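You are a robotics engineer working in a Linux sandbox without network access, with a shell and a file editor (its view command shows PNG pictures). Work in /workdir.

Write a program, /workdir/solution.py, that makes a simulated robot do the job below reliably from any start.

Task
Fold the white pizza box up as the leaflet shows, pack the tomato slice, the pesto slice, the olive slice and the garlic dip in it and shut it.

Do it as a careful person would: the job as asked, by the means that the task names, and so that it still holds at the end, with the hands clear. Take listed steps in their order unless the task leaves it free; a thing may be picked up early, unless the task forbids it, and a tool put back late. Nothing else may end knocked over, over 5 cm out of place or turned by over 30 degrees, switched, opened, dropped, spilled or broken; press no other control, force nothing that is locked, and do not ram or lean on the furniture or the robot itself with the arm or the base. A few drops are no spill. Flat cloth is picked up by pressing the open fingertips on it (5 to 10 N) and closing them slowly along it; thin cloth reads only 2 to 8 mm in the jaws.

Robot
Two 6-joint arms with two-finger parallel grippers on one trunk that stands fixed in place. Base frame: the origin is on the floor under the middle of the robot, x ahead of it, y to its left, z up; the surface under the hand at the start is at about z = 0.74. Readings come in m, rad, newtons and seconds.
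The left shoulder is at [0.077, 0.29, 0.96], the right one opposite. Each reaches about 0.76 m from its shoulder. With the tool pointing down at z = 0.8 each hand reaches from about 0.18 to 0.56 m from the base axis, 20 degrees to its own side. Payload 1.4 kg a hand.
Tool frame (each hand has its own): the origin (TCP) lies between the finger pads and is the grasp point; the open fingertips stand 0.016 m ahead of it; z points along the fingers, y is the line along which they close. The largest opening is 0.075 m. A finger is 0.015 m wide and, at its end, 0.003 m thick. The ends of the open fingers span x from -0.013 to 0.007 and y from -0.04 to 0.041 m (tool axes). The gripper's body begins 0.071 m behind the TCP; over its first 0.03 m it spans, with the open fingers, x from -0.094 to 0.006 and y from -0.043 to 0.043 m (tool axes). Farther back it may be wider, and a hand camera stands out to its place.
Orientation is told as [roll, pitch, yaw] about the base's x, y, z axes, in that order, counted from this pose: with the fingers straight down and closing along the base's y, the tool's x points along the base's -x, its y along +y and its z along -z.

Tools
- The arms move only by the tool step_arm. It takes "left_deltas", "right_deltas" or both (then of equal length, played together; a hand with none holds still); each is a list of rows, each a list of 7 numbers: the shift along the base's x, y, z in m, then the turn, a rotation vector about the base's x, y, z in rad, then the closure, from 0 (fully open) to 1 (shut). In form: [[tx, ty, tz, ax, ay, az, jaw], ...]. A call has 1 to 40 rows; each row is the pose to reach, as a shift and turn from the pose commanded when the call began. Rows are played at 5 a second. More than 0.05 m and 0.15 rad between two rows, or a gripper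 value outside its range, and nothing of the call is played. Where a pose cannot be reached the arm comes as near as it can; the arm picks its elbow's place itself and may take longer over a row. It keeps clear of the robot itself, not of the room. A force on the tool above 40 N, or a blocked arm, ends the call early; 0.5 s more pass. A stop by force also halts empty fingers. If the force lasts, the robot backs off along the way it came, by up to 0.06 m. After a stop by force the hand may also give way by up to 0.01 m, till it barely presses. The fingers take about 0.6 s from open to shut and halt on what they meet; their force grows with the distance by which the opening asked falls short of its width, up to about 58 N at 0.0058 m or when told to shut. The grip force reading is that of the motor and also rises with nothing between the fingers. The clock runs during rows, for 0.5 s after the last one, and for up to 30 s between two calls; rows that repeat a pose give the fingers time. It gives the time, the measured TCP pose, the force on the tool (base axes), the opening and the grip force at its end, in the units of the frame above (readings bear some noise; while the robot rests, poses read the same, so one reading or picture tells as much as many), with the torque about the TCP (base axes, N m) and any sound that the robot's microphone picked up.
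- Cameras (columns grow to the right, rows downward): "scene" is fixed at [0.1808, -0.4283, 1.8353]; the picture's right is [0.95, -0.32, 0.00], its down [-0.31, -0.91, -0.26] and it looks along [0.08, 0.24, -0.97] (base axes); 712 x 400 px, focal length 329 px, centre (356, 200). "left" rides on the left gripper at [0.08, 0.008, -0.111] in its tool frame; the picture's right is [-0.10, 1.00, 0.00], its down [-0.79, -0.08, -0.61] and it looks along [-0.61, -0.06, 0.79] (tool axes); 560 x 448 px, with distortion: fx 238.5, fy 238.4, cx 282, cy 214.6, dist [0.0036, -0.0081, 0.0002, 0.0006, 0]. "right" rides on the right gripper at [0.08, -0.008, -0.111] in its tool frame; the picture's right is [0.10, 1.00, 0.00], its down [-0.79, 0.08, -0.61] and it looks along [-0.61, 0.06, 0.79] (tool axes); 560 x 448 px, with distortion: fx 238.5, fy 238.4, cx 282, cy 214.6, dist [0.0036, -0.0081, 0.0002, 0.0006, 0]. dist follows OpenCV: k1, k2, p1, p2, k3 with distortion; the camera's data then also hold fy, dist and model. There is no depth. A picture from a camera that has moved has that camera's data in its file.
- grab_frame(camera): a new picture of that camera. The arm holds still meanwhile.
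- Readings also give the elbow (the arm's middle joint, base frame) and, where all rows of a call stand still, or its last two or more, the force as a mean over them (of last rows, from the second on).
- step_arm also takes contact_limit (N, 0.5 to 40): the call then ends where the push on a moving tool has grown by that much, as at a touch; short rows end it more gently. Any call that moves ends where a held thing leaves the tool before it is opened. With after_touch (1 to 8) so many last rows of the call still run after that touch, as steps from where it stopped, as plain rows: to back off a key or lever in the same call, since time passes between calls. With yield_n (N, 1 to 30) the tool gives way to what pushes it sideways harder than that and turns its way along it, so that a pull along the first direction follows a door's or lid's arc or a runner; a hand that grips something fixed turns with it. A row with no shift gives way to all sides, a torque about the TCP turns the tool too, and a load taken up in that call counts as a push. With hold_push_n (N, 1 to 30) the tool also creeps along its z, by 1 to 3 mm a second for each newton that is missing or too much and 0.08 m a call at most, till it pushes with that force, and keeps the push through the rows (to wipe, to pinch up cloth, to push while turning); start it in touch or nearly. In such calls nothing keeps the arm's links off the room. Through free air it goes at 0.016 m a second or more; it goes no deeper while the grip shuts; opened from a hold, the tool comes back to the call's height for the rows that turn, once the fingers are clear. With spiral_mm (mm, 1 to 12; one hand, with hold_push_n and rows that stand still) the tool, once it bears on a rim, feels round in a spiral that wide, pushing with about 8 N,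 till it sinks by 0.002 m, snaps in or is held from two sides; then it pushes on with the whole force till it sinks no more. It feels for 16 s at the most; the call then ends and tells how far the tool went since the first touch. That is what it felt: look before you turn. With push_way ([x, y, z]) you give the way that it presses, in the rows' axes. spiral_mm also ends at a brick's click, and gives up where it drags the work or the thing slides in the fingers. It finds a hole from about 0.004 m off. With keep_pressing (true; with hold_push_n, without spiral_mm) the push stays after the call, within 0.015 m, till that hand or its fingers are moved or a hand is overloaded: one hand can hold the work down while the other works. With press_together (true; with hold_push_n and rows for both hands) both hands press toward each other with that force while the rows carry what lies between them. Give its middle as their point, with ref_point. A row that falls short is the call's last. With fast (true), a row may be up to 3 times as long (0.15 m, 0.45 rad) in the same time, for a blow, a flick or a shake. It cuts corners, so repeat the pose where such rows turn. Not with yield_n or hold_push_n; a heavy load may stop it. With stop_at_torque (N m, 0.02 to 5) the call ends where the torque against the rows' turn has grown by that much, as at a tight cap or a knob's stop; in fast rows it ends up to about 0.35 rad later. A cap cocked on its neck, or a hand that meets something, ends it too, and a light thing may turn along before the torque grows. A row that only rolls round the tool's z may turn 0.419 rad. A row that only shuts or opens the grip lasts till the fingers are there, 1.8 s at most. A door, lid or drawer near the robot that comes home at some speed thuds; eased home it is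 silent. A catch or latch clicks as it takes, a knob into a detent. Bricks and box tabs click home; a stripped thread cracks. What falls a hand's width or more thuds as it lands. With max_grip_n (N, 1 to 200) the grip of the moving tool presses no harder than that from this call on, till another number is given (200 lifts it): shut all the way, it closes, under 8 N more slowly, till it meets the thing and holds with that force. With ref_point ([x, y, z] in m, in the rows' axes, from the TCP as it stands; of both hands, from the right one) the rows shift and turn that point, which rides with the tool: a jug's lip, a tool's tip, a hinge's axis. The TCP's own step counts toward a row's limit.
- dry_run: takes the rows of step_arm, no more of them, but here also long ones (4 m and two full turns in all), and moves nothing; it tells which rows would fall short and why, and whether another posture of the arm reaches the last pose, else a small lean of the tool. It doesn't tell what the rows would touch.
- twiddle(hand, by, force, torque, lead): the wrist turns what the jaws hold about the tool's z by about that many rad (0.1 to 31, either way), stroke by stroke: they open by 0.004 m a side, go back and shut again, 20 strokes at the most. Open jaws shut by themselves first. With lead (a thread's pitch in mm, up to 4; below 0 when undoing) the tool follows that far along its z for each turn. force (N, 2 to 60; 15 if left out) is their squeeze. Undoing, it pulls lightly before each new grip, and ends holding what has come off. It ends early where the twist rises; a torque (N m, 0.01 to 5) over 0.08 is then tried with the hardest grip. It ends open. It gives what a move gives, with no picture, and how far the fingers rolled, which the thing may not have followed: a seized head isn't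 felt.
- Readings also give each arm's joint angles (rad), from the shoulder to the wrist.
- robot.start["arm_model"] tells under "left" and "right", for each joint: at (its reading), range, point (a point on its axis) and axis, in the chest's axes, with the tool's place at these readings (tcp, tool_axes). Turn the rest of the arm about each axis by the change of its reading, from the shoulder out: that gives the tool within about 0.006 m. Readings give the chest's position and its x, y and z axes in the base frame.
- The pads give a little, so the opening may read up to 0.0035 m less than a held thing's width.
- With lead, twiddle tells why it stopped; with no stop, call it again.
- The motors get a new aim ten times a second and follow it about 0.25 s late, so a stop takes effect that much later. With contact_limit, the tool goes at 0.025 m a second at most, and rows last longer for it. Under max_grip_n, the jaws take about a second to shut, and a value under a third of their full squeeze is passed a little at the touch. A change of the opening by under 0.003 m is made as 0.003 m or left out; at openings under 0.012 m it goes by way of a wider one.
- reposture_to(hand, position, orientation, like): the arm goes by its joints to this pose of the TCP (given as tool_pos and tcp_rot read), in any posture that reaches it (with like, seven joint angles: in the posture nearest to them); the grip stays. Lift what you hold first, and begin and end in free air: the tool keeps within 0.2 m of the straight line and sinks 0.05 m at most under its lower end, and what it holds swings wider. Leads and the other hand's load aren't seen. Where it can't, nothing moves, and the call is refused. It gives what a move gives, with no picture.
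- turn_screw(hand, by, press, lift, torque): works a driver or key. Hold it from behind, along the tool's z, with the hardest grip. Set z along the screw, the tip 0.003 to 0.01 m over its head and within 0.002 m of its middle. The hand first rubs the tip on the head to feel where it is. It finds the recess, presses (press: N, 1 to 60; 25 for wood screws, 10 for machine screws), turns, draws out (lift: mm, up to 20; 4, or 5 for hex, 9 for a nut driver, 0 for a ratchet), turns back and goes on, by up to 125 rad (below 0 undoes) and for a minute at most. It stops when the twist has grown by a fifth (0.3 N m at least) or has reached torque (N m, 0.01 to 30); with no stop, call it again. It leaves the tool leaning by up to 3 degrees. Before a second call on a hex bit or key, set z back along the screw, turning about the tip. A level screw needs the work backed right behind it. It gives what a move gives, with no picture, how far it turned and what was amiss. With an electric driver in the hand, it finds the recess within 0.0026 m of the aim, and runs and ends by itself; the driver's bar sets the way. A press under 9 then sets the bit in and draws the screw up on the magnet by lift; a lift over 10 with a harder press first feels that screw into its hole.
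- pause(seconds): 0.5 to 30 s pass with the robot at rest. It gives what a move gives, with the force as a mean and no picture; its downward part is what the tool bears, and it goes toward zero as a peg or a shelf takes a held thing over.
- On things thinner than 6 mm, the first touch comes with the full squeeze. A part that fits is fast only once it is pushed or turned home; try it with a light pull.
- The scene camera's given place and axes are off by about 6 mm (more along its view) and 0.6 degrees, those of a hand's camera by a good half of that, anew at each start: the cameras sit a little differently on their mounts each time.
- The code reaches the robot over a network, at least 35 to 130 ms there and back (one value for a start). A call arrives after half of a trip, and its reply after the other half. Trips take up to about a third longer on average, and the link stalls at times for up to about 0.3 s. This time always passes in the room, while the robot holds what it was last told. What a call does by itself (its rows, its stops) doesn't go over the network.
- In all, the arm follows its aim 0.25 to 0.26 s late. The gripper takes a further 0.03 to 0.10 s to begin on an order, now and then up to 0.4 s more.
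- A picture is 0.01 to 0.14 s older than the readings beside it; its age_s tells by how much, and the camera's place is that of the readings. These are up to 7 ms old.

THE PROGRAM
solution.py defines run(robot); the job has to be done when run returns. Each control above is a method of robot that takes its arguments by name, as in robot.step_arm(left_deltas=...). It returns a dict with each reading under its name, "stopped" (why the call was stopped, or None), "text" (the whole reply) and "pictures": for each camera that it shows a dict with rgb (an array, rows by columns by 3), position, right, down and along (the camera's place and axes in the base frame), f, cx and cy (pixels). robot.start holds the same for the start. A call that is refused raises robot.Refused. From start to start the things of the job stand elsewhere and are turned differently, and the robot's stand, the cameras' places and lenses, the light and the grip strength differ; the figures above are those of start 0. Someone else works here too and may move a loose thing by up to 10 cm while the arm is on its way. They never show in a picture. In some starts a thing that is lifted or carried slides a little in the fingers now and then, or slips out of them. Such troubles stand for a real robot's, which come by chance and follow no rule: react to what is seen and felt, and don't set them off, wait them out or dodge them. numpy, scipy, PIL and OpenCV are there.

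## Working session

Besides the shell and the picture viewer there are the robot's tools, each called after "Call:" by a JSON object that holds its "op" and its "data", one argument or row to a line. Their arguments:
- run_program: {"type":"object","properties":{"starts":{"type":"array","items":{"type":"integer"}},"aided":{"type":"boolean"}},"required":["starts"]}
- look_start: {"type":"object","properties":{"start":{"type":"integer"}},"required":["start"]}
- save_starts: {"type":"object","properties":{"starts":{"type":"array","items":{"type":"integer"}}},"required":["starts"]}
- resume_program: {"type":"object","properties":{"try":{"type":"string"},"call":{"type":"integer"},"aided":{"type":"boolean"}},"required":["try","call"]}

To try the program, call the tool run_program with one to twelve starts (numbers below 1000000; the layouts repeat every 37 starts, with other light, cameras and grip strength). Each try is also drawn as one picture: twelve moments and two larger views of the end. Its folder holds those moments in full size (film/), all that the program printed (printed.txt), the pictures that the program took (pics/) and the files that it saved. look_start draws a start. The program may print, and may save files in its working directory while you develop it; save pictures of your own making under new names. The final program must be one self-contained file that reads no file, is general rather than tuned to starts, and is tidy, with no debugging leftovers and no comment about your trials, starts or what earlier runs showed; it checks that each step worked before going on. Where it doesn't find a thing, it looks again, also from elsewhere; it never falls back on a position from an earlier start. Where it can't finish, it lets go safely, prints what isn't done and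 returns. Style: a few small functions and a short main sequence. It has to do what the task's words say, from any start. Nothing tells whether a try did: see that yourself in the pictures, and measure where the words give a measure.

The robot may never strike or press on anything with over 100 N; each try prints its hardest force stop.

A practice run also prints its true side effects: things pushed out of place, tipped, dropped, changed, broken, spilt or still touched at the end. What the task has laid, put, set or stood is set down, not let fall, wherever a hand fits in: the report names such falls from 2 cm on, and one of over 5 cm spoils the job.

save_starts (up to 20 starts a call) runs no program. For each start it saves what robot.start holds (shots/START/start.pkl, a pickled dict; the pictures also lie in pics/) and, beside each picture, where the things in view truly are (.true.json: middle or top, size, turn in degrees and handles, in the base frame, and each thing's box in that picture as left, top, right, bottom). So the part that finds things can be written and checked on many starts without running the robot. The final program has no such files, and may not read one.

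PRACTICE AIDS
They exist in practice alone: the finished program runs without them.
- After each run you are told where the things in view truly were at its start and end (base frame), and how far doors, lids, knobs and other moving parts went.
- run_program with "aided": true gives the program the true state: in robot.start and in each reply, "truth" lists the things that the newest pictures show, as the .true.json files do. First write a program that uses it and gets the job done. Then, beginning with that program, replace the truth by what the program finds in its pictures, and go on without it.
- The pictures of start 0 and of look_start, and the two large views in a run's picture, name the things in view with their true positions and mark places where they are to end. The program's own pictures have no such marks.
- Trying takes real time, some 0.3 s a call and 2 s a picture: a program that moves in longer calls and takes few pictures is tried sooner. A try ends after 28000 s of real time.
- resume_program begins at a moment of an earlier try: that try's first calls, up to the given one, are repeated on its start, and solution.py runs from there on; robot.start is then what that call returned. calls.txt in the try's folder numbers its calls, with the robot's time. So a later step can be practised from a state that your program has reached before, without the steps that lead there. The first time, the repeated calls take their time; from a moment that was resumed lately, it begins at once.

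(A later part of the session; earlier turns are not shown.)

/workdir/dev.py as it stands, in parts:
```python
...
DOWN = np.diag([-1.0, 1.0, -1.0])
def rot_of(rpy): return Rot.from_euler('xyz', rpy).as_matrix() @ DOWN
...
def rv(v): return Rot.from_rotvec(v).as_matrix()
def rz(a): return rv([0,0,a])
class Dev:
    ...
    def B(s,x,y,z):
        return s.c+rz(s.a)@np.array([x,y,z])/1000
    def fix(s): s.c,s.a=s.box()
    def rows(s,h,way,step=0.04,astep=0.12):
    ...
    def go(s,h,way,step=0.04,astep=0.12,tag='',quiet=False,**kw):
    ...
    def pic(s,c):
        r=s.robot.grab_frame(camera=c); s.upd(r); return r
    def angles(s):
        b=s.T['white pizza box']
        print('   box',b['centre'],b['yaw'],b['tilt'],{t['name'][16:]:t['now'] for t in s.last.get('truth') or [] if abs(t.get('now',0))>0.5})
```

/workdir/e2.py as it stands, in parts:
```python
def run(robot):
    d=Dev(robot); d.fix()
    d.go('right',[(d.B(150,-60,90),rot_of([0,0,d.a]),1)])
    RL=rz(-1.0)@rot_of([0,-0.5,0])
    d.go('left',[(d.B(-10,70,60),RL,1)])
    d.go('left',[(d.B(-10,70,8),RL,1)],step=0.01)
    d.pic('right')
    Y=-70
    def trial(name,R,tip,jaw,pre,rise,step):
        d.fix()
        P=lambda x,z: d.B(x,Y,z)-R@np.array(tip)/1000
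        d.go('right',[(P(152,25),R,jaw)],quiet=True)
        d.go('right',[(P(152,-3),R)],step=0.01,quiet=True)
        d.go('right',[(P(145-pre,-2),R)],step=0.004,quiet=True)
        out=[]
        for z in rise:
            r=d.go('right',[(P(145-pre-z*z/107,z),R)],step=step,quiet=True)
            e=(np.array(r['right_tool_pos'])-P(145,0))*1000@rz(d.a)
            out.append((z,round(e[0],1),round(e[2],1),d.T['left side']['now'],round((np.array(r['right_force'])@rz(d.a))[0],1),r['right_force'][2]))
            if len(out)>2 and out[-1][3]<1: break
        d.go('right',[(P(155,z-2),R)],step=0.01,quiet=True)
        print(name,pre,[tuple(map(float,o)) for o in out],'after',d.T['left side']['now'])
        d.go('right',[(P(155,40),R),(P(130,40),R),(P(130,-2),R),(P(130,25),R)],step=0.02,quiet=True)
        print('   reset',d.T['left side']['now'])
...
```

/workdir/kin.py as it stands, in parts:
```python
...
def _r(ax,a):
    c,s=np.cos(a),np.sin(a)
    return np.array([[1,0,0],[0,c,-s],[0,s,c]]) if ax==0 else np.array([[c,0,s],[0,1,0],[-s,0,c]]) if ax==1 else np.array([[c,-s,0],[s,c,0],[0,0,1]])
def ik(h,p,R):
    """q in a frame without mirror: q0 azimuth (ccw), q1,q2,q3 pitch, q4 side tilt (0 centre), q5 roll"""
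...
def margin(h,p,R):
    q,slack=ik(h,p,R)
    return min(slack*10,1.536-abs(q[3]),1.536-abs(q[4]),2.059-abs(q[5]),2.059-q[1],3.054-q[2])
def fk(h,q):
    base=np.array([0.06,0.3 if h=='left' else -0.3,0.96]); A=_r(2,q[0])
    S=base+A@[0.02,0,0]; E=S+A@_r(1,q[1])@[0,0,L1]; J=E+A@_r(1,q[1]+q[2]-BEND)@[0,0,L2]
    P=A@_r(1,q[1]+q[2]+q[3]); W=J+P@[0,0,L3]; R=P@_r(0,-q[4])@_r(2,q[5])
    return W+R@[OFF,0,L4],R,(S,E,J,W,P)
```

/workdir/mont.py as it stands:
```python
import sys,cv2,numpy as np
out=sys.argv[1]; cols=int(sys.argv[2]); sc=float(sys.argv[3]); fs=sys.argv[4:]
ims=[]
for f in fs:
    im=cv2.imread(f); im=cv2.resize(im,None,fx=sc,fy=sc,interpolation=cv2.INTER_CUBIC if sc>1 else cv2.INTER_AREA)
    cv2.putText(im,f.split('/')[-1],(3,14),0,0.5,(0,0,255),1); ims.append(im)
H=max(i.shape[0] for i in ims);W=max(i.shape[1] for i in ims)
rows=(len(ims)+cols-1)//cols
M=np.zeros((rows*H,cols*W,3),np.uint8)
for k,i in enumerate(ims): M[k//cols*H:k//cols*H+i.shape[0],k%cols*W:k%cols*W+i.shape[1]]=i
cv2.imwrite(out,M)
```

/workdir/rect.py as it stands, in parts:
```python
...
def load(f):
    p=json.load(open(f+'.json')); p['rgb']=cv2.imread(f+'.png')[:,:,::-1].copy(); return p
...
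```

```bash
cd /workdir; python3 - <<'EOF'
s=open('e2.py').read()
s=s[:s.index("    def trial")]
s=s.replace("d.B(-10,70,","d.B(0,60,").replace("Y=-70","Y=-60")
s+="""    A=rz(d.a); R=A@rot_of([0,0,np.pi/2]); tip=(0,3,15.5)
    P=lambda x,z: d.B(x,Y,z)-R@np.array(tip)/1000
    now=lambda: d.T['left side']['now']
    d.go('right',[(P(152,25),R,1)],quiet=True)
    for pre,z in [(22,7),(22,10),(22,14),(22,20),(22,28),(22,38),(18,48)]:
        d.fix(); a=np.radians(now()); ex=91.5+53.5*np.cos(a)
        d.go('right',[(P(ex+8,10),R),(P(ex+8,-3),R)],step=0.01,quiet=True)
        d.go('right',[(P(ex-pre,-2),R)],step=0.008,quiet=True)
        a0=now()
        r=d.go('right',[(P(91.5+np.sqrt(53.5**2-zz**2)-pre,zz),R) for zz in np.linspace(0,z,5)],step=0.003,quiet=True)
        a1=now()
        d.go('right',[(P(155,z-2),R)],step=0.02,quiet=True)
        print(pre,z,a0,a1,'after',now(),r['right_force'])
    d.go('right',[(P(155,z),R)]*25); d.angles()
"""
open('e2.py','w').write(s)
EOF
cat kin.py dev.py e2.py > solution.py
```

```text
(no output)
```

Call:
{"op": "run_program", "data": {
  "starts": [3],
  "aided": true
}}

```text
start 3: the program ran to its end; ended at 63 s after 34 calls; force stops 0; side effects: slice box is still touched; picture: runs/010_start3/film.png
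truly, at the start (base frame, m): white pizza box middle [0.371, -0.167, 0.741], turned 173.0 degrees; tomato slice middle [0.384, 0.117, 0.749], turned 44.0 degrees; white pizza box inside top [0.371, -0.169, 0.743], turned 173.0 degrees; pesto slice middle [0.499, 0.233, 0.749], turned 179.0 degrees; olive slice middle [0.355, 0.332, 0.749], turned -27.0 degrees; garlic dip middle [0.623, 0.24, 0.751], turned -133.0 degrees; white pizza box right front ear middle [0.268, -0.032, 0.741], turned to -0.0 degrees (shut 90.0, open 0.0); white pizza box right side middle [0.254, -0.153, 0.741], turned to -0.0 degrees (shut 90.0, open 0.0); white pizza box front wall middle [0.386, -0.045, 0.741], turned to -0.0 degrees (shut 90.0, open 0.0); white pizza box wall top middle [0.389, -0.015, 0.741], turned to -0.0 degrees (shut 90.0, open 0.0); white pizza box inner wall middle [0.393, 0.014, 0.741], turned to -0.0 degrees (shut 90.0, open 0.0); white pizza box right back ear middle [0.24, -0.275, 0.741], turned to 0.0 degrees (shut 90.0, open 0.0); white pizza box left front ear middle [0.503, -0.06, 0.741], turned to -0.0 degrees (shut 90.0, open 0.0); white pizza box back wall middle [0.357, -0.29, 0.741], turned to -0.0 degrees (shut 90.0, open 0.0); white pizza box left side middle [0.489, -0.181, 0.741], turned to 0.0 degrees (shut 90.0, open 0.0); white pizza box left back ear middle [0.474, -0.303, 0.741], turned to 0.0 degrees (shut 90.0, open 0.0)
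truly, at the end (base frame, m): white pizza box middle [0.37, -0.171, 0.741], turned 172.0 degrees; tomato slice middle [0.384, 0.117, 0.749], turned 44.0 degrees; white pizza box inside top [0.37, -0.173, 0.743], turned 172.0 degrees; pesto slice middle [0.499, 0.233, 0.749], turned 179.0 degrees; olive slice middle [0.355, 0.332, 0.749], turned -27.0 degrees; garlic dip middle [0.623, 0.24, 0.751], turned -133.0 degrees; white pizza box front wall middle [0.388, -0.049, 0.741], turned to 0.0 degrees (shut 90.0, open 0.0); white pizza box wall top middle [0.392, -0.02, 0.742], turned to -0.0 degrees (shut 90.0, open 0.0); white pizza box left side middle [0.487, -0.188, 0.742], turned to 0.2 degrees (shut 90.0, open 0.0); white pizza box left back ear middle [0.47, -0.309, 0.742], turned to 0.0 degrees (shut 90.0, open 0.0); white pizza box inner wall middle [0.396, 0.01, 0.742], turned to -0.0 degrees (shut 90.0, open 0.0); white pizza box right front ear middle [0.271, -0.033, 0.742], turned to 0.0 degrees (shut 90.0, open 0.0); white pizza box left front ear middle [0.505, -0.067, 0.742], turned to 0.0 degrees (shut 90.0, open 0.0); white pizza box right side middle [0.253, -0.154, 0.741], turned to 0.0 degrees (shut 90.0, open 0.0); white pizza box back wall middle [0.353, -0.293, 0.741], turned to 0.0 degrees (shut 90.0, open 0.0); white pizza box left lid wing middle [0.442, -0.429, 0.742], turned to 0.0 degrees (shut 90.0, open 0.0)
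truly, parts that move: white pizza box right front ear turns from 90 (shut) to 0 (open) degrees: -0 at the start, -0 to -0 on the way, 0 at the end; white pizza box right side turns from 90 (shut) to 0 (open) degrees: -0 at the start, -0 to -0 on the way, 0 at the end; white pizza box front wall turns from 90 (shut) to 0 (open) degrees: -0 at the start, -0 to -0 on the way, 0 at the end; white pizza box wall top turns from 90 (shut) to 0 (open) degrees: -0 at the start, -0 to -0 on the way, -0 at the end; white pizza box inner wall turns from 90 (shut) to 0 (open) degrees: -0 at the start, -0 to -0 on the way, -0 at the end; white pizza box right back ear turns from 90 (shut) to 0 (open) degrees: 0 at the start, 0 to 0 on the way, 0 at the end; white pizza box left front ear turns from 90 (shut) to 0 (open) degrees: -0 at the start, -0 to -0 on the way, 0 at the end; white pizza box back wall turns from 90 (shut) to 0 (open) degrees: -0 at the start, -0 to -0 on the way, 0 at the end
 right t 2.4 cmd [ 0.5126 -0.2448  0.83  ] err [ 0.   1.7 -0.1] rerr [ 0.1 -0.3  0. ] F [-4.6, 0.4, -0.5]  
 left t 5.0 cmd [ 0.3783 -0.1074  0.8   ] err [1.3 1.4 1.7] rerr [0.1 0.3 0.5] F [-2.4, 4.0, 0.7]  
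 left t 6.8 cmd [ 0.3783 -0.1074  0.748 ] err [ 0.7 -0.2 11.9] rerr [0.3 0.5 0.2] F [-6.7, 9.5, 23.0]  
22 7 0.0 6.4 after 0.6 [4.8, -2.0, -2.9]
22 10 0.6 9.0 after 0.0 [4.6, -1.7, -2.1]
22 14 0.0 0.0 after 0.0 [-0.2, -1.4, -1.0]
22 20 0.0 0.0 after 0.0 [0.3, -0.4, -0.9]
22 28 0.0 0.0 after 0.0 [2.8, 0.5, -1.0]
22 38 0.0 0.0 after 0.0 [1.2, 0.0, -1.4]
18 48 0.0 0.2 after 0.2 [2.2, 0.1, -1.4]
 right t 63.2 cmd [ 0.5181 -0.2524  0.8035] err [ 0.6  0.3 -0.4] rerr [-0.3 -0.1  0. ] F [-1.4, -0.6, 0.2]  
   box [0.37, -0.171, 0.741] 172.0 0 {}
```

```bash
cd /workdir
python3 - <<'EOF'
s=open('e2.py').read()
s=s[:s.index("    A=rz(d.a); R=")]
s=s.replace("d.B(0,60,","d.B(-20,50,")
s+="""    A=rz(d.a); now=lambda: d.T['left side']['now']
    g=28; jaw=1-(2*g-3)/75
    def pose(x,z,yaw,roll,f):
        R=A@rz(yaw)@rv([roll,0,0])@DOWN
        return (d.B(x,-50+f*g,z)-R@np.array([6,f*g,15.5])/1000,R,jaw)
    def st(tag,way,step=0.004):
        r=d.go('right',way,step=step,astep=0.06,quiet=True); print(tag,now(),r['right_force'],((np.array(r['right_tool_pos'])-way[-1][0])*1000).round(1),d.T['white pizza box']['centre'],d.T['white pizza box']['yaw'])
    pre=22; y0=0.2
    st('above',[pose(152,25,y0,0.03,1)],0.03)
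    st('down',[pose(152,-1,y0,0.0,1)],0.01)
    st('pre',[pose(145-pre,-1,y0,0.0,1)],0.008)
    st('lift',[pose(145-pre,7,y0,0.12,1)],0.003)
    d.pic('right')
    st('yaw',[pose(145-pre+y0*2*g*0.5,1,-y0,0.12,-1)],0.004)
    st('x',[pose(145-pre,2,-y0,0.12,-1)],0.004)
    d.pic('right')
    for a in (15,25,40,55):
        st(a,[pose(91.5+53.5*np.cos(np.radians(a))-pre*0.8,53.5*np.sin(np.radians(a))-5,-y0,0.12,-1)])
    d.pic('right')
    st('back',[pose(165,45,-y0,0.12,-1)],0.01)
    st('wait',[pose(165,45,-y0,0.12,-1)]*20,0.01)
"""
open('e2.py','w').write(s)
EOF
cat kin.py dev.py e2.py > solution.py
```

```text
(no output)
```

Call:
{"op": "run_program", "data": {
  "starts": [3],
  "aided": true
}}

```text
start 3: the program ran to its end; ended at 27 s after 19 calls; force stops 0; side effects: slice box is still touched; picture: runs/011_start3/film.png
truly, at the start (base frame, m): white pizza box middle [0.371, -0.167, 0.741], turned 173.0 degrees; tomato slice middle [0.384, 0.117, 0.749], turned 44.0 degrees; white pizza box inside top [0.371, -0.169, 0.743], turned 173.0 degrees; pesto slice middle [0.499, 0.233, 0.749], turned 179.0 degrees; olive slice middle [0.355, 0.332, 0.749], turned -27.0 degrees; garlic dip middle [0.623, 0.24, 0.751], turned -133.0 degrees; white pizza box right front ear middle [0.268, -0.032, 0.741], turned to -0.0 degrees (shut 90.0, open 0.0); white pizza box right side middle [0.254, -0.153, 0.741], turned to -0.0 degrees (shut 90.0, open 0.0); white pizza box front wall middle [0.386, -0.045, 0.741], turned to -0.0 degrees (shut 90.0, open 0.0); white pizza box wall top middle [0.389, -0.015, 0.741], turned to -0.0 degrees (shut 90.0, open 0.0); white pizza box inner wall middle [0.393, 0.014, 0.741], turned to -0.0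 degrees (shut 90.0, open 0.0); white pizza box right back ear middle [0.24, -0.275, 0.741], turned to 0.0 degrees (shut 90.0, open 0.0); white pizza box left front ear middle [0.503, -0.06, 0.741], turned to -0.0 degrees (shut 90.0, open 0.0); white pizza box back wall middle [0.357, -0.29, 0.741], turned to -0.0 degrees (shut 90.0, open 0.0); white pizza box left side middle [0.489, -0.181, 0.741], turned to 0.0 degrees (shut 90.0, open 0.0); white pizza box left back ear middle [0.474, -0.303, 0.741], turned to 0.0 degrees (shut 90.0, open 0.0)
truly, at the end (base frame, m): white pizza box middle [0.372, -0.169, 0.741], turned 173.0 degrees; tomato slice middle [0.384, 0.117, 0.749], turned 44.0 degrees; white pizza box inside top [0.372, -0.171, 0.743], turned 173.0 degrees; pesto slice middle [0.499, 0.233, 0.749], turned 179.0 degrees; olive slice middle [0.355, 0.332, 0.749], turned -27.0 degrees; garlic dip middle [0.623, 0.24, 0.751], turned -133.0 degrees; white pizza box front wall middle [0.387, -0.047, 0.742], turned to 0.0 degrees (shut 90.0, open 0.0); white pizza box left side middle [0.49, -0.184, 0.742], turned to 0.5 degrees (shut 90.0, open 0.0); white pizza box wall top middle [0.391, -0.017, 0.742], turned to -0.0 degrees (shut 90.0, open 0.0); white pizza box left back ear middle [0.475, -0.305, 0.742], turned to 0.0 degrees (shut 90.0, open 0.0); white pizza box right side middle [0.255, -0.155, 0.742], turned to 0.1 degrees (shut 90.0, open 0.0); white pizza box right front ear middle [0.27, -0.034, 0.742], turned to 0.0 degrees (shut 90.0, open 0.0); white pizza box inner wall middle [0.394, 0.012, 0.742], turned to -0.0 degrees (shut 90.0, open 0.0); white pizza box left front ear middle [0.504, -0.062, 0.742], turned to 0.0 degrees (shut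 90.0, open 0.0); white pizza box back wall middle [0.357, -0.292, 0.741], turned to 0.0 degrees (shut 90.0, open 0.0); white pizza box right back ear middle [0.24, -0.277, 0.742], turned to 0.0 degrees (shut 90.0, open 0.0)
truly, parts that move: white pizza box right front ear turns from 90 (shut) to 0 (open) degrees: -0 at the start, -0 to -0 on the way, 0 at the end; white pizza box right side turns from 90 (shut) to 0 (open) degrees: -0 at the start, -0 to 0.1 on the way, 0.1 at the end; white pizza box front wall turns from 90 (shut) to 0 (open) degrees: -0 at the start, -0 to -0 on the way, 0 at the end; white pizza box wall top turns from 90 (shut) to 0 (open) degrees: -0 at the start, -0 to -0 on the way, -0 at the end; white pizza box inner wall turns from 90 (shut) to 0 (open) degrees: -0 at the start, -0 to -0 on the way, -0 at the end; white pizza box right back ear turns from 90 (shut) to 0 (open) degrees: 0 at the start, 0 to 0 on the way, 0 at the end; white pizza box left front ear turns from 90 (shut) to 0 (open) degrees: -0 at the start, -0 to -0 on the way, 0 at the end; white pizza box back wall turns from 90 (shut) to 0 (open) degrees: -0 at the start, -0 to 0.1 on the way, 0 at the end
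 right t 2.4 cmd [ 0.5126 -0.2448  0.83  ] err [ 0.   1.7 -0.1] rerr [ 0.1 -0.3  0. ] F [-4.6, 0.4, -0.5]  
 left t 5.0 cmd [ 0.3572 -0.1149  0.8   ] err [1.1 2.4 1.8] rerr [0.2 0.  0.2] F [-1.2, 2.5, 1.0]  
 left t 6.8 cmd [ 0.3572 -0.1149  0.748 ] err [ 1.2 -0.8 12.2] rerr [ 0.1 -0.1  0.3] F [-6.5, 9.8, 24.9]  
above 0.0 [-3.8, -1.3, 0.7] [ 0.3 -0.7  0.9] [0.372, -0.169, 0.741] 173.0
down 0.0 [3.6, 1.1, 2.5] [0.3 0.8 1.5] [0.372, -0.169, 0.741] 173.0
pre 0.0 [7.5, 0.7, 2.7] [19.3  0.1  1.7] [0.372, -0.169, 0.741] 173.0
lift 0.9 [4.5, 0.4, -1.3] [12.4 -0.2  0.5] [0.372, -0.169, 0.741] 173.0
yaw 0.8 [6.1, 0.6, -1.1] [15.5 -0.2  0.2] [0.372, -0.169, 0.741] 173.0
x 1.9 [5.8, -0.9, -0.3] [20.1 -0.1  0.3] [0.372, -0.169, 0.741] 173.0
15 0.5 [-0.5, -0.1, 0.9] [ 7.8 -0.8  0.1] [0.372, -0.169, 0.741] 173.0
25 0.5 [1.3, -0.1, -0.6] [ 0.5 -1.3 -2.2] [0.372, -0.169, 0.741] 173.0
40 0.5 [0.1, 1.1, 0.1] [ 0.5 -1.  -1.4] [0.372, -0.169, 0.741] 173.0
55 0.5 [2.4, -0.9, -0.6] [-0.5 -1.2 -0.9] [0.372, -0.169, 0.741] 173.0
back 0.5 [-5.7, -1.2, 0.2] [-0.1 -0.5 -0. ] [0.372, -0.169, 0.741] 173.0
wait 0.5 [-2.4, 0.6, 0.6] [ 0.4 -0.8  0.4] [0.372, -0.169, 0.741] 173.0
```

```bash
cd /workdir; python3 mont.py v/c.png 3 1.0 $(ls runs/011_start3/pics/*_right.png | tail -4 | head -3)
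```

```text
(no output)
```

View /workdir/v/c.png

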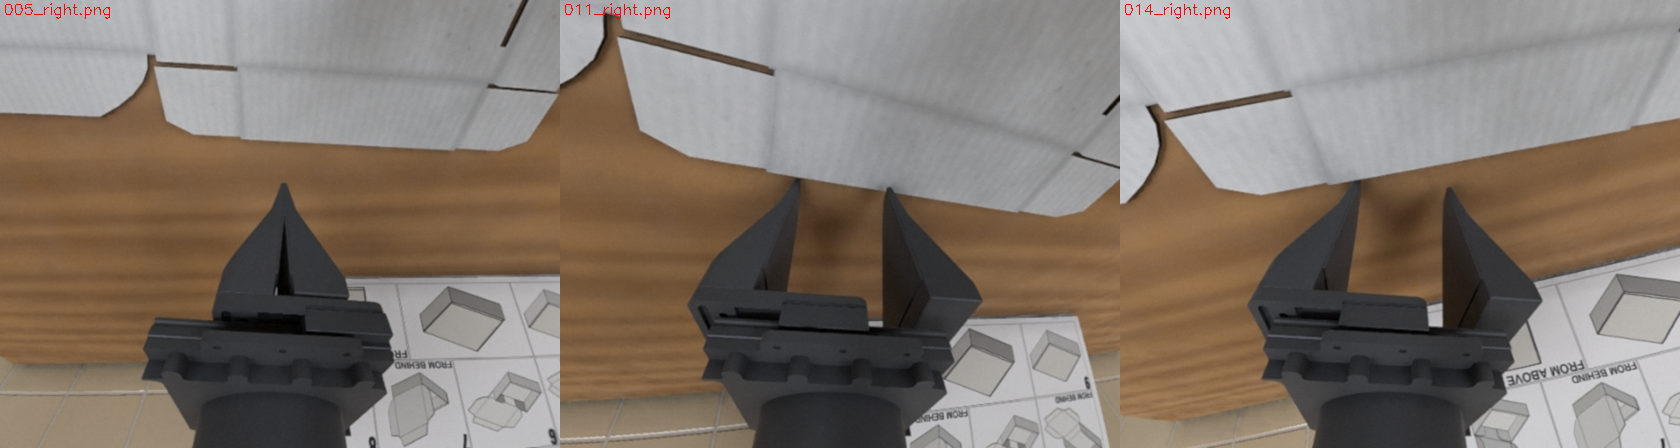

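```bash
cd /workdir; cat > e3.py <<'EOF'
def run(robot):
    d=Dev(robot); d.fix(); rng=np.random.default_rng(1); data=[]
    def park(h):
        d.go(h,[([0.22,0.42 if h=='left' else -0.5,0.98],rot_of([0,0,0.4 if h=='left' else -0.6]),0)],quiet=True)
    for h,o in (('right','left'),('left','right')):
        park(o); n=0
        while n<22:
            p=d.B(rng.uniform(-170,170),rng.uniform(-330,230),rng.uniform(50,200))
            base=np.array([0.06,0.3 if h=='left' else -0.3]); az=np.arctan2(*(p[:2]-base)[::-1])
            R=rz(az)@rv([rng.uniform(-.5,.5),rng.uniform(-0.7,0.2),0])@rz(rng.uniform(-1.8,1.8))@DOWN
            cam=p+R@[0.08,0,-0.111]; ax=R@[-0.25,0,0.97]; g=cam+ax*(0.74-cam[2])/ax[2]; gb=(g-d.c)@rz(d.a)
            if margin(h,p,R)<0.1 or abs(gb[0])>0.13 or not -0.33<gb[1]<0.2 or cam[2]<0.86 or p[0]>0.52 or (p+R@[-0.044,0,-0.1])[0]<0.22 or cam[0]<0.2 or (p+R@[-0.096,0,-0.055])[2]<0.78: continue
            q0=ik(h,*d.cmd[h])[0]; q1=ik(h,p,R)[0]; way=[fk(h,q0+(q1-q0)*t)[:2] for t in np.linspace(0,1,9)[1:]]
            if min(w[0][2] for w in way)<0.78 or max(w[0][0] for w in way)>0.54 or len(d.rows(h,way)[0])>38: continue
            d.go(h,way+[(p,R)],quiet=True); r=d.pic(h); n+=1
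            data.append((h,{k:v for k,v in r.items() if k!='text'}))
    park('left'); data.append(('scene',dict(d.pic('scene'))))
    pickle.dump((d.c,d.a,dict(robot.start),data),open('calib.pkl','wb'))
EOF
cat kin.py dev.py e3.py > solution.py
```

```text
(no output)
```

Call:
{"op": "run_program", "data": {
  "starts": [3,16],
  "aided": true
}}

```text
start 3: the program ran to its end; ended at 186 s after 92 calls; force stops 0; side effects: none; picture: runs/012_start3/film.png
truly, at the start (base frame, m): white pizza box middle [0.371, -0.167, 0.741], turned 173.0 degrees; tomato slice middle [0.384, 0.117, 0.749], turned 44.0 degrees; white pizza box inside top [0.371, -0.169, 0.743], turned 173.0 degrees; pesto slice middle [0.499, 0.233, 0.749], turned 179.0 degrees; olive slice middle [0.355, 0.332, 0.749], turned -27.0 degrees; garlic dip middle [0.623, 0.24, 0.751], turned -133.0 degrees; white pizza box right front ear middle [0.268, -0.032, 0.741], turned to -0.0 degrees (shut 90.0, open 0.0); white pizza box right side middle [0.254, -0.153, 0.741], turned to -0.0 degrees (shut 90.0, open 0.0); white pizza box front wall middle [0.386, -0.045, 0.741], turned to -0.0 degrees (shut 90.0, open 0.0); white pizza box wall top middle [0.389, -0.015, 0.741], turned to -0.0 degrees (shut 90.0, open 0.0); white pizza box inner wall middle [0.393, 0.014, 0.741], turned to -0.0 degrees (shut 90.0, open 0.0); white pizza box right back ear middle [0.24, -0.275, 0.741], turned to 0.0 degrees (shut 90.0, open 0.0); white pizza box left front ear middle [0.503, -0.06, 0.741], turned to -0.0 degrees (shut 90.0, open 0.0); white pizza box back wall middle [0.357, -0.29, 0.741], turned to -0.0 degrees (shut 90.0, open 0.0); white pizza box left side middle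 [0.489, -0.181, 0.741], turned to 0.0 degrees (shut 90.0, open 0.0); white pizza box left back ear middle [0.474, -0.303, 0.741], turned to 0.0 degrees (shut 90.0, open 0.0)
truly, at the end (base frame, m): white pizza box middle [0.371, -0.167, 0.741], turned 173.0 degrees; tomato slice middle [0.384, 0.117, 0.749], turned 44.0 degrees; white pizza box inside top [0.371, -0.169, 0.743], turned 173.0 degrees; pesto slice middle [0.499, 0.233, 0.749], turned 179.0 degrees; olive slice middle [0.355, 0.332, 0.749], turned -27.0 degrees; garlic dip middle [0.623, 0.24, 0.751], turned -133.0 degrees; white pizza box right lid wing middle [0.235, -0.398, 0.741], turned to 0.0 degrees (shut 90.0, open 0.0); white pizza box lid flap middle [0.33, -0.52, 0.741], turned to 0.0 degrees (shut 90.0, open 0.0); white pizza box lid middle [0.343, -0.407, 0.741], turned to 0.0 degrees (shut 90.0, open 0.0); white pizza box right back ear middle [0.24, -0.275, 0.741], turned to 0.0 degrees (shut 90.0, open 0.0); white pizza box left lid wing middle [0.45, -0.423, 0.741], turned to 0.0 degrees (shut 90.0, open 0.0); white pizza box back wall middle [0.357, -0.29, 0.741], turned to -0.0 degrees (shut 90.0, open 0.0); white pizza box left back ear middle [0.474, -0.303, 0.741], turned to 0.0 degrees (shut 90.0, open 0.0); white pizza box right side middle [0.254, -0.153, 0.741], turned to -0.0 degrees (shut 90.0, open 0.0)
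truly, parts that move: white pizza box right front ear turns from 90 (shut) to 0 (open) degrees: -0 at the start, -0 to -0 on the way, -0 at the end; white pizza box right side turns from 90 (shut) to 0 (open) degrees: -0 at the start, -0 to -0 on the way, -0 at the end; white pizza box front wall turns from 90 (shut) to 0 (open) degrees: -0 at the start, -0 to -0 on the way, -0 at the end; white pizza box wall top turns from 90 (shut) to 0 (open) degrees: -0 at the start, -0 to -0 on the way, -0 at the end; white pizza box inner wall turns from 90 (shut) to 0 (open) degrees: -0 at the start, -0 to -0 on the way, -0 at the end; white pizza box right back ear turns from 90 (shut) to 0 (open) degrees: 0 at the start, 0 to 0 on the way, 0 at the end; white pizza box left front ear turns from 90 (shut) to 0 (open) degrees: -0 at the start, -0 to -0 on the way, -0 at the end; white pizza box back wall turns from 90 (shut) to 0 (open) degrees: -0 at the start, -0 to -0 on the way, -0 at the end

start 16: the program ran to its end; ended at 193 s after 92 calls; force stops 0; side effects: none; picture: runs/012_start16/film.png
truly, at the start (base frame, m): white pizza box middle [0.389, -0.138, 0.741], turned 172.0 degrees; tomato slice middle [0.422, 0.136, 0.749], turned 82.0 degrees; white pizza box inside top [0.389, -0.139, 0.743], turned 172.0 degrees; pesto slice middle [0.345, 0.231, 0.749], turned 108.0 degrees; olive slice middle [0.561, 0.091, 0.749], turned 76.0 degrees; garlic dip middle [0.665, 0.252, 0.751], turned -143.0 degrees; white pizza box right front ear middle [0.289, 0.0, 0.741], turned to -0.0 degrees (shut 90.0, open 0.0); white pizza box right side middle [0.272, -0.121, 0.741], turned to 0.0 degrees (shut 90.0, open 0.0); white pizza box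 inner wall middle [0.415, 0.043, 0.741], turned to -0.0 degrees (shut 90.0, open 0.0); white pizza box front wall middle [0.406, -0.016, 0.741], turned to -0.0 degrees (shut 90.0, open 0.0); white pizza box wall top middle [0.411, 0.014, 0.741], turned to -0.0 degrees (shut 90.0, open 0.0); white pizza box right back ear middle [0.255, -0.243, 0.741], turned to 0.0 degrees (shut 90.0, open 0.0); white pizza box back wall middle [0.372, -0.26, 0.741], turned to -0.0 degrees (shut 90.0, open 0.0); white pizza box left front ear middle [0.523, -0.033, 0.741], turned to -0.0 degrees (shut 90.0, open 0.0); white pizza box left side middle [0.506, -0.154, 0.741], turned to 0.0 degrees (shut 90.0, open 0.0); white pizza box left back ear middle [0.489, -0.276, 0.741], turned to 0.0 degrees (shut 90.0, open 0.0)
truly, at the end (base frame, m): white pizza box middle [0.389, -0.138, 0.741], turned 172.0 degrees; tomato slice middle [0.422, 0.136, 0.749], turned 82.0 degrees; white pizza box inside top [0.389, -0.139, 0.743], turned 172.0 degrees; pesto slice middle [0.345, 0.231, 0.749], turned 108.0 degrees; olive slice middle [0.561, 0.091, 0.749], turned 76.0 degrees; garlic dip middle [0.665, 0.252, 0.751], turned -143.0 degrees; white pizza box lid flap middle [0.339, -0.489, 0.741], turned to 0.0 degrees (shut 90.0, open 0.0); white pizza box right lid wing middle [0.248, -0.365, 0.741], turned to 0.0 degrees (shut 90.0, open 0.0); white pizza box lid middle [0.355, -0.377, 0.741], turned to 0.0 degrees (shut 90.0, open 0.0); white pizza box right back ear middle [0.255, -0.243, 0.741], turned to 0.0 degrees (shut 90.0, open 0.0); white pizza box left lid wing middle [0.462, -0.395, 0.741], turned to 0.0 degrees (shut 90.0, open 0.0); white pizza box back wall middle [0.372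, -0.26, 0.741], turned to -0.0 degrees (shut 90.0, open 0.0); white pizza box left back ear middle [0.489, -0.276, 0.741], turned to 0.0 degrees (shut 90.0, open 0.0)
truly, parts that move: white pizza box right front ear turns from 90 (shut) to 0 (open) degrees: -0 at the start, -0 to -0 on the way, -0 at the end; white pizza box right side turns from 90 (shut) to 0 (open) degrees: 0 at the start, 0 to 0 on the way, 0 at the end; white pizza box inner wall turns from 90 (shut) to 0 (open) degrees: -0 at the start, -0 to -0 on the way, -0 at the end; white pizza box front wall turns from 90 (shut) to 0 (open) degrees: -0 at the start, -0 to -0 on the way, -0 at the end; white pizza box wall top turns from 90 (shut) to 0 (open) degrees: -0 at the start, -0 to -0 on the way, -0 at the end; white pizza box right back ear turns from 90 (shut) to 0 (open) degrees: 0 at the start, 0 to 0 on the way, 0 at the end; white pizza box back wall turns from 90 (shut) to 0 (open) degrees: -0 at the start, -0 to -0 on the way, -0 at the end; white pizza box left front ear turns from 90 (shut) to 0 (open) degrees: -0 at the start, -0 to -0 on the way, -0 at the end
```

```bash
cd /workdir; ls runs/012_start3; cat > flat.py <<'EOF'
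import numpy as np, cv2
from scipy.spatial.transform import Rotation as Rot
from scipy.ndimage import map_coordinates
HALF=[(0,207),(33.5,207),(34,209.5),(66,209.5),(66.5,207),(85,207),(88,152),(131,152),(143,134),(143,93),(145,93),(145,-93),(143,-93),(143,-134),(131,-152),(94,-152),(87,-153),(100,-159),(112,-171),(122,-185),(132,-203),(132,-310),(87,-327),(87,-333),(82,-333),(70,-378),(0,-378)]
def outline(half=HALF,step=4):
    P=np.array(half+[(-x,y) for x,y in half[::-1]],float); pts=[];nrm=[];ids=[]
    polys=[P]+[np.array([(s-17,87.8),(s+17,87.8),(s+17,91.3),(s-17,91.3)],float) for s in (-50,50)]
    for k,P in enumerate(polys):
        for i in range(len(P)):
            a,b=P[i],P[(i+1)%len(P)]; L=np.linalg.norm(b-a)
            if L<(8 if k==0 else 3): continue
            t=(b-a)/L
            n=max(1,int((L-4)/step))
            for s in (np.arange(n)+.5)/n*(L-4)+2: pts.append([*(a+t*s),3]); nrm.append([-t[1],t[0],0]); ids.append(k*100+i)
    return np.array(pts)/1000,np.array(nrm),np.array(ids)
def cam_of(p): return np.array(p['position'],float),Rot.from_matrix(np.array([p['right'],p['down'],p['along']]).T).as_matrix()
def proj(p,C,R,P):
    d=(P-C)@R; z=np.maximum(d[...,2],1e-3); x=d[...,0]/z; y=d[...,1]/z
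    if 'dist' in p:
        k1,k2,p1,p2,k3=p['dist']; r2=np.minimum(x*x+y*y,3); g=1+k1*r2+k2*r2*r2+k3*r2**3
        x,y=x*g+2*p1*x*y+p2*(r2+2*x*x), y*g+p1*(r2+2*y*y)+2*p2*x*y
    return np.stack([p['cx']+p['f']*x,p['cy']+p.get('fy',p['f'])*y],-1)
def fit(p,C,R,model,ranges=(30,20,12,8,5,3,3),sig=(0.012,0.06)):
    pts,nrm,ids=model
    im=cv2.GaussianBlur(p['rgb'].astype(np.float32),(0,0),0.8); B=im[...,2]; sat=(im[...,0]-im[...,2])/(im[...,0]+20)
    H,W=B.shape; C0,R0=C,R
    for rg in ranges:
        uv=proj(p,C,R,pts); t=proj(p,C,R,pts+np.cross([0,0,1],nrm)*1e-3)-uv; n=np.stack([t[:,1],-t[:,0]],1); n/=np.linalg.norm(n,axis=1)[:,None]+1e-9
        n*=np.sign(np.sum(n*(proj(p,C,R,pts+nrm*1e-3)-uv),1))[:,None]
        ok=(uv[:,0]>3)&(uv[:,0]<W-4)&(uv[:,1]>3)&(uv[:,1]<H-4)&(((pts-C)@R)[:,2]>0.03)
        if rg>6: ok&=ids<100
        s=np.arange(-rg-4,rg+4.1,0.5); S=uv[:,None]+n[:,None]*s[None,:,None]
        b=map_coordinates(B,[S[...,1],S[...,0]],order=1,mode='nearest'); sa=map_coordinates(sat,[S[...,1],S[...,0]],order=1,mode='nearest')
        g=(b[:,6:-10]-b[:,10:-6]); g=g/(b[:,4:-12]+30)
        wood=np.maximum(sa[:,16:],sa[:,12:-4])-sa[:,2:-14]
        sc=g*(wood>0.12)*(1-0.3*np.abs(s[8:-8])/rg); k=np.argmax(sc,1); i=np.arange(len(k)); ok&=(sc[i,k]>0.1)&(k>0)&(k<sc.shape[1]-1)
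        g=(b[:,6:-10]-b[:,10:-6]); k=np.clip(k,1,sc.shape[1]-2)
        for _ in range(2): k=np.clip(k+(g[i,k+1]>g[i,k])-1*(g[i,k-1]>g[i,k]),1,sc.shape[1]-2)
        off=s[8:-8][k]+0.5*np.clip(0.5*(g[i,k-1]-g[i,k+1])/(g[i,k-1]-2*g[i,k]+g[i,k+1]-1e-6),-1,1)
        tgt=(uv+n*off[:,None])[ok]; n=n[ok]; P=pts[ok]
        for it in range(5):
            u0=proj(p,C,R,P); r=np.sum((tgt-u0)*n,1); J=np.zeros((len(P),6))
            for j in range(6):
                e=np.zeros(6); e[j]=1e-5; J[:,j]=np.sum((proj(p,C+e[:3],Rot.from_rotvec(e[3:]).as_matrix()@R,P)-u0)*n,1)/1e-5
            c=max(0.5,rg/(3+2*it)); w=1/(1+(r/c)**2)/c**2/4
            L=np.diag([sig[0]**-2]*3+[sig[1]**-2]*3); x0=np.r_[C0-C,Rot.from_matrix(R0@R.T).as_rotvec()]
            A=J.T@(J*w[:,None])+L; x=np.linalg.solve(A,J.T@(w*r)+L@x0)
            C=C+x[:3]; R=Rot.from_rotvec(x[3:]).as_matrix()@R
    return C,R,dict(r=r,ok=ok,tgt=tgt,A=A,n=n)
EOF
cat > cal1.py <<'EOF'
from flat import *; from dev import *; import sys
model=outline(); acc=0;wt=0; allr={}
X,Y=np.meshgrid(np.arange(160,-160,-0.4),np.arange(230,-400,-0.4),indexing='ij'); G=np.stack([X,Y,X*0+3],-1)/1000
for run in sys.argv[1:]:
    c,a,start,data=pickle.load(open(run+'/calib.pkl','rb')); out=[]
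    for h,r in data[:-1]:
        p=r['pictures'][h]; C,R=cam_of(p); C=(C-c)@rz(a); R=rz(a).T@R
        C1,R1,o=fit(p,C,R,model)
        good=(abs(o['r'])<1).mean(); print(h,len(o['r']),round(good,2),np.median(abs(o['r'])).round(2),((C1-C)*1000).round(1),np.degrees(Rot.from_matrix(R1@R.T).as_rotvec()).round(1),(np.sqrt(np.diag(np.linalg.inv(o['A'])))[:3]*1000).round(1))
        out.append((h,{k:v for k,v in r.items() if k!='pictures'},C,R,C1,R1,o['A'],good))
        if good>0.6 and len(o['r'])>80:
            uv=proj(p,C1,R1,G).astype(np.float32); im=cv2.remap(p['rgb'],uv[...,0],uv[...,1],cv2.INTER_LINEAR).astype(float)
            w=((uv[...,0]>1)&(uv[...,0]<558)&(uv[...,1]>1)&(uv[...,1]<175))/np.linalg.norm(G-C1,axis=-1)**6
            acc=acc+im*w[...,None]; wt=wt+w
    pickle.dump((c,a,out),open(run+'/fit.pkl','wb'))
im=(acc/(wt[...,None]+1e-9)).astype(np.uint8)[:,:,::-1].copy(); cv2.imwrite('v/tex.png',im)
for q in model[0]*1000: cv2.circle(im,(int((230-q[1])/.4),int((160-q[0])/.4)),1,(0,0,255),-1)
cv2.imwrite('v/a.png',im)
EOF
python3 cal1.py runs/012_start3 runs/012_start16 | awk 'NR%3==0'
```

```text
calib.pkl
calls.txt
film
film.png
pics
printed.txt
solution.py
right 184 0.99 0.09 [-1.  -2.1  1. ] [ 1.7  0.4 -1.6] [1.5 0.8 0.9]
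right 141 0.96 0.23 [ 3.9 -5.9  1.5] [ 2.2 -0.8 -1.8] [2.5 1.6 1.7]
right 133 0.98 0.14 [-8.3  4.4 -2.9] [-0.5 -0.8 -2.3] [2.7 2.1 1.4]
right 145 0.92 0.12 [-1.9 -5.9 -3.3] [ 0.6  0.4 -1.7] [2.1 0.9 0.6]
right 136 0.88 0.18 [-3.4 -1.9 -1. ] [ 0.   0.1 -1.8] [0.8 0.7 0.8]
right 89 0.99 0.09 [-2.7 -5.7  1.2] [ 2.4 -1.3 -1.7] [1.9 1.8 0.9]
right 193 1.0 0.1 [-7.1  4.7  4. ] [ 0.9 -0.3 -2.8] [1.1 0.7 0.7]
left 177 0.88 0.1 [-2.6  9.4 -8.9] [-1.4  1.3  0.8] [1.6 0.4 0.8]
left 267 0.93 0.21 [-3.2 10.8 -6.6] [-1.1  1.   1. ] [0.6 0.3 0.6]
left 147 0.97 0.18 [-9.6 -4.4 -7.8] [-1.8 -0.8  0.8] [1.4 1.1 1.2]
left 291 0.99 0.12 [-8.2  7.6 -3.3] [-1.6  0.1  0.4] [0.5 0.3 0.4]
left 133 0.88 0.13 [ 3.5 10.2 -8.8] [-1.4  1.9  0.9] [1.5 0.6 0.2]
left 132 0.83 0.22 [ 5.2 -2.7  1.4] [-0.7 -0.6  2.3] [1.5 1.4 0.5]
left 315 0.99 0.12 [-1.7  8.1 -5.3] [-0.9  1.1  0.9] [0.8 0.3 0.3]
right 137 0.98 0.08 [-9.1  5.1  5.7] [-0.5 -0.5  2. ] [3.1 1.1 1. ]
right 245 0.95 0.2 [ 3.  -7.1  6.9] [ 0.1 -0.2  2.6] [1.2 0.4 0.4]
right 142 0.96 0.13 [ -2.6 -10.4   1.3] [-0.2 -2.2  1.8] [1.9 2.1 1.5]
right 130 0.98 0.12 [-13.2  -1.7   1.7] [-1.6 -1.8  2.1] [2.8 2.1 1.3]
right 181 0.98 0.12 [ 5.8 -1.9 12.3] [-1.1 -1.2  2.9] [0.9 0.3 0.9]
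right 114 0.99 0.06 [-13.   -1.4  -1.6] [-1.3 -2.7  1.2] [2.1 3.  3.3]
right 177 0.99 0.14 [-12.1  -3.2   0. ] [-1.8 -1.9  1.8] [0.9 0.5 0.8]
right 138 0.92 0.16 [ 7.6 -3.4  6.7] [ 0.1 -0.7  2.7] [0.8 1.4 0.7]
left 322 0.98 0.22 [-4.4  2.3 -7. ] [ 0.9 -1.1 -1.3] [0.4 0.5 0.5]
left 161 0.92 0.15 [-4.1  4.3 -8.2] [ 0.5 -1.9 -1.4] [1.6 0.5 1.2]
left 157 0.94 0.37 [ 3.6  3.6 -4.5] [-1.5 -0.4 -1.3] [0.9 0.6 0.5]
left 116 0.83 0.26 [ 0.3 -0.4  0.8] [-0.1 -0.6 -1.1] [1.  1.6 0.4]
left 184 0.96 0.11 [-0.3 -0.9 -2.2] [ 0.5 -0.9 -1. ] [0.7 0.3 0.6]
left 261 0.92 0.21 [0.8 0.3 1.2] [ 0.9 -0.4 -1.2] [0.9 0.3 0.5]
left 240 0.95 0.14 [ 0.   4.6 -4. ] [ 1.3 -1.  -1.1] [0.8 0.4 0.4]
```

View /workdir/v/a.png

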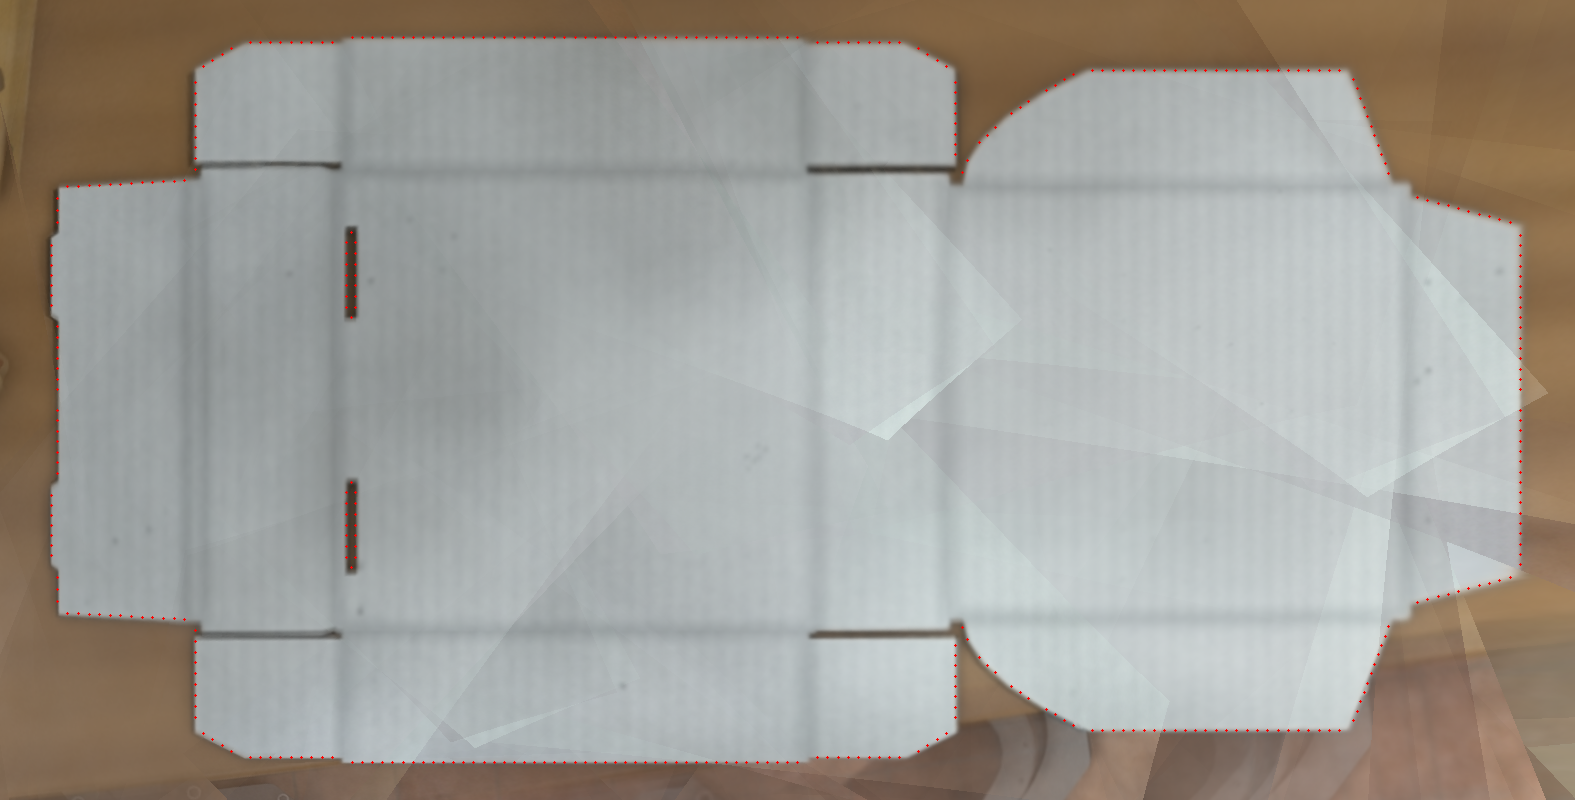

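```bash
cd /workdir; sed -i 's/(s-17,87.8),(s+17,87.8),(s+17,91.3),(s-17,91.3)\],float) for s in (-50,50)/(s-18.3,87.3),(s+18.3,87.3),(s+18.3,91.7),(s-18.3,91.7)],float) for s in (-50.4,50.4)/' flat.py; python3 cal1.py runs/012_start3 runs/012_start16 >/dev/null; cat > cal2.py <<'EOF'
from kin import *; from kin import _r; from dev import *; import sys
from scipy.optimize import least_squares
def qof(h,r):
    j=r[h+'_joint angles']; s=-1 if h=='left' else 1
    return ik(h,np.array(r[h+'_tool_pos']),rot_of(r[h+'_tcp_rot']))[0]
def grav(h,q):
    p,R,(S,E,J,W,P)=fk(h,q); ax=_r(2,q[0])@[0,1,0]
    ms=[(1.5,(S+E)/2),(1.0,(E+J)/2),(0.5,J),(0.4,W+P@[0.03,0,0]),(0.8,W+R@[0.01,0,0.08])]
    tq=lambda o,a,k: sum(np.cross(c-o,[0,0,-9.8*m])@a for m,c in ms[k:])
    return np.array([0,tq(S,ax,0),tq(E,ax,1),tq(J,ax,3),tq(W,P@[-1,0,0],4),0])
for run in sys.argv[1:]:
  c,a,out=pickle.load(open(run+'/fit.pkl','rb'))
  for mode in ('off','off+g','off+g+s','off+g+s+b'):
    for h in ('right','left'):
        D=[];prev=None
        for hh,r,C,R,C1,R1,A,good in out:
            if hh!=h: continue
            q=qof(h,r); p,Rt,_=fk(h,q); Cw=c+rz(a)@C; Rw=rz(a)@R
            sg=np.sign(q-prev) if prev is not None else q*0; prev=q
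            if good>0.75: D.append((q,Rt.T@(Cw-p),Rt.T@Rw,C1,R1,np.linalg.cholesky(np.linalg.inv(np.linalg.inv(A)+np.diag([1e-6]*3+[1e-5]*3))).T,grav(h,q),sg))
        def res(x,show=False):
            o=[];e=[]
            for q,ct,Rc,C1,R1,L,g,sg in D:
                dq=x[:6]+('g' in mode)*x[12:18]*g+('s' in mode)*x[18:24]*(q-[0,1,1.3,0.8,0,0])+('b' in mode)*x[24:30]*sg
                p,Rt,_=fk(h,q+dq); C=(p+Rt@(ct+x[6:9])-c-[x[30],x[31],0])@rz(a+x[32]); R=rz(a+x[32]).T@Rt@rv(x[9:12])@Rc
                d=np.r_[C-C1,Rot.from_matrix(R@R1.T).as_rotvec()]; o.append(L@d)
                tip=Rc.T@(np.array([0,0,0.015])-ct); e.append(np.r_[(C+R@tip-C1-R1@tip)*1000,np.degrees(d[3:])])
            if show: return np.array(e)
            return np.r_[np.concatenate(o),x/np.r_[[0.04]*6,[0.004]*3,[0.007]*3,[0.01]*6,[0.02]*6,[0.01]*6,0.0004,0.0004,0.005]]
        s=least_squares(res,np.zeros(33),loss='soft_l1',f_scale=2); x=s.x; e=res(x,1)
        print(run[-7:],mode,h,'rms',np.sqrt((e**2).mean(0)).round(2),'off',np.degrees(x[:6]).round(1),'cam',(x[6:9]*1e3).round(1),np.degrees(x[9:12]).round(1))
        if mode=='off+g+s+b': print('      g',np.degrees(x[12:18]).round(2),'s',x[18:24].round(3),'b',np.degrees(x[24:30]).round(2))
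EOF
python3 cal2.py runs/012_start3 runs/012_start16
```

```text
Traceback (most recent call last):
  File "/workdir/cal2.py", line 18, in <module>
    q=qof(h,r); p,Rt,_=fk(h,q); Cw=c+rz(a)@C; Rw=rz(a)@R
  File "/workdir/cal2.py", line 4, in qof
    j=r[h+'_joint angles']; s=-1 if h=='left' else 1
      ~^^^^^^^^^^^^^^^^^^^
KeyError: 'right_joint angles'
```

```bash
cd /workdir; python3 -c "
import pickle
c,a,start,data=pickle.load(open('runs/012_start3/calib.pkl','rb')); print(data[0][1].keys(), data[0][1]['pictures'].keys()); print({k:v for k,v in data[0][1].items() if k not in ('pictures','truth')})"
```

```text
dict_keys(['stopped', 'taken', 'truth', 'pictures']) dict_keys(['right'])
{'stopped': None, 'taken': ''}
```

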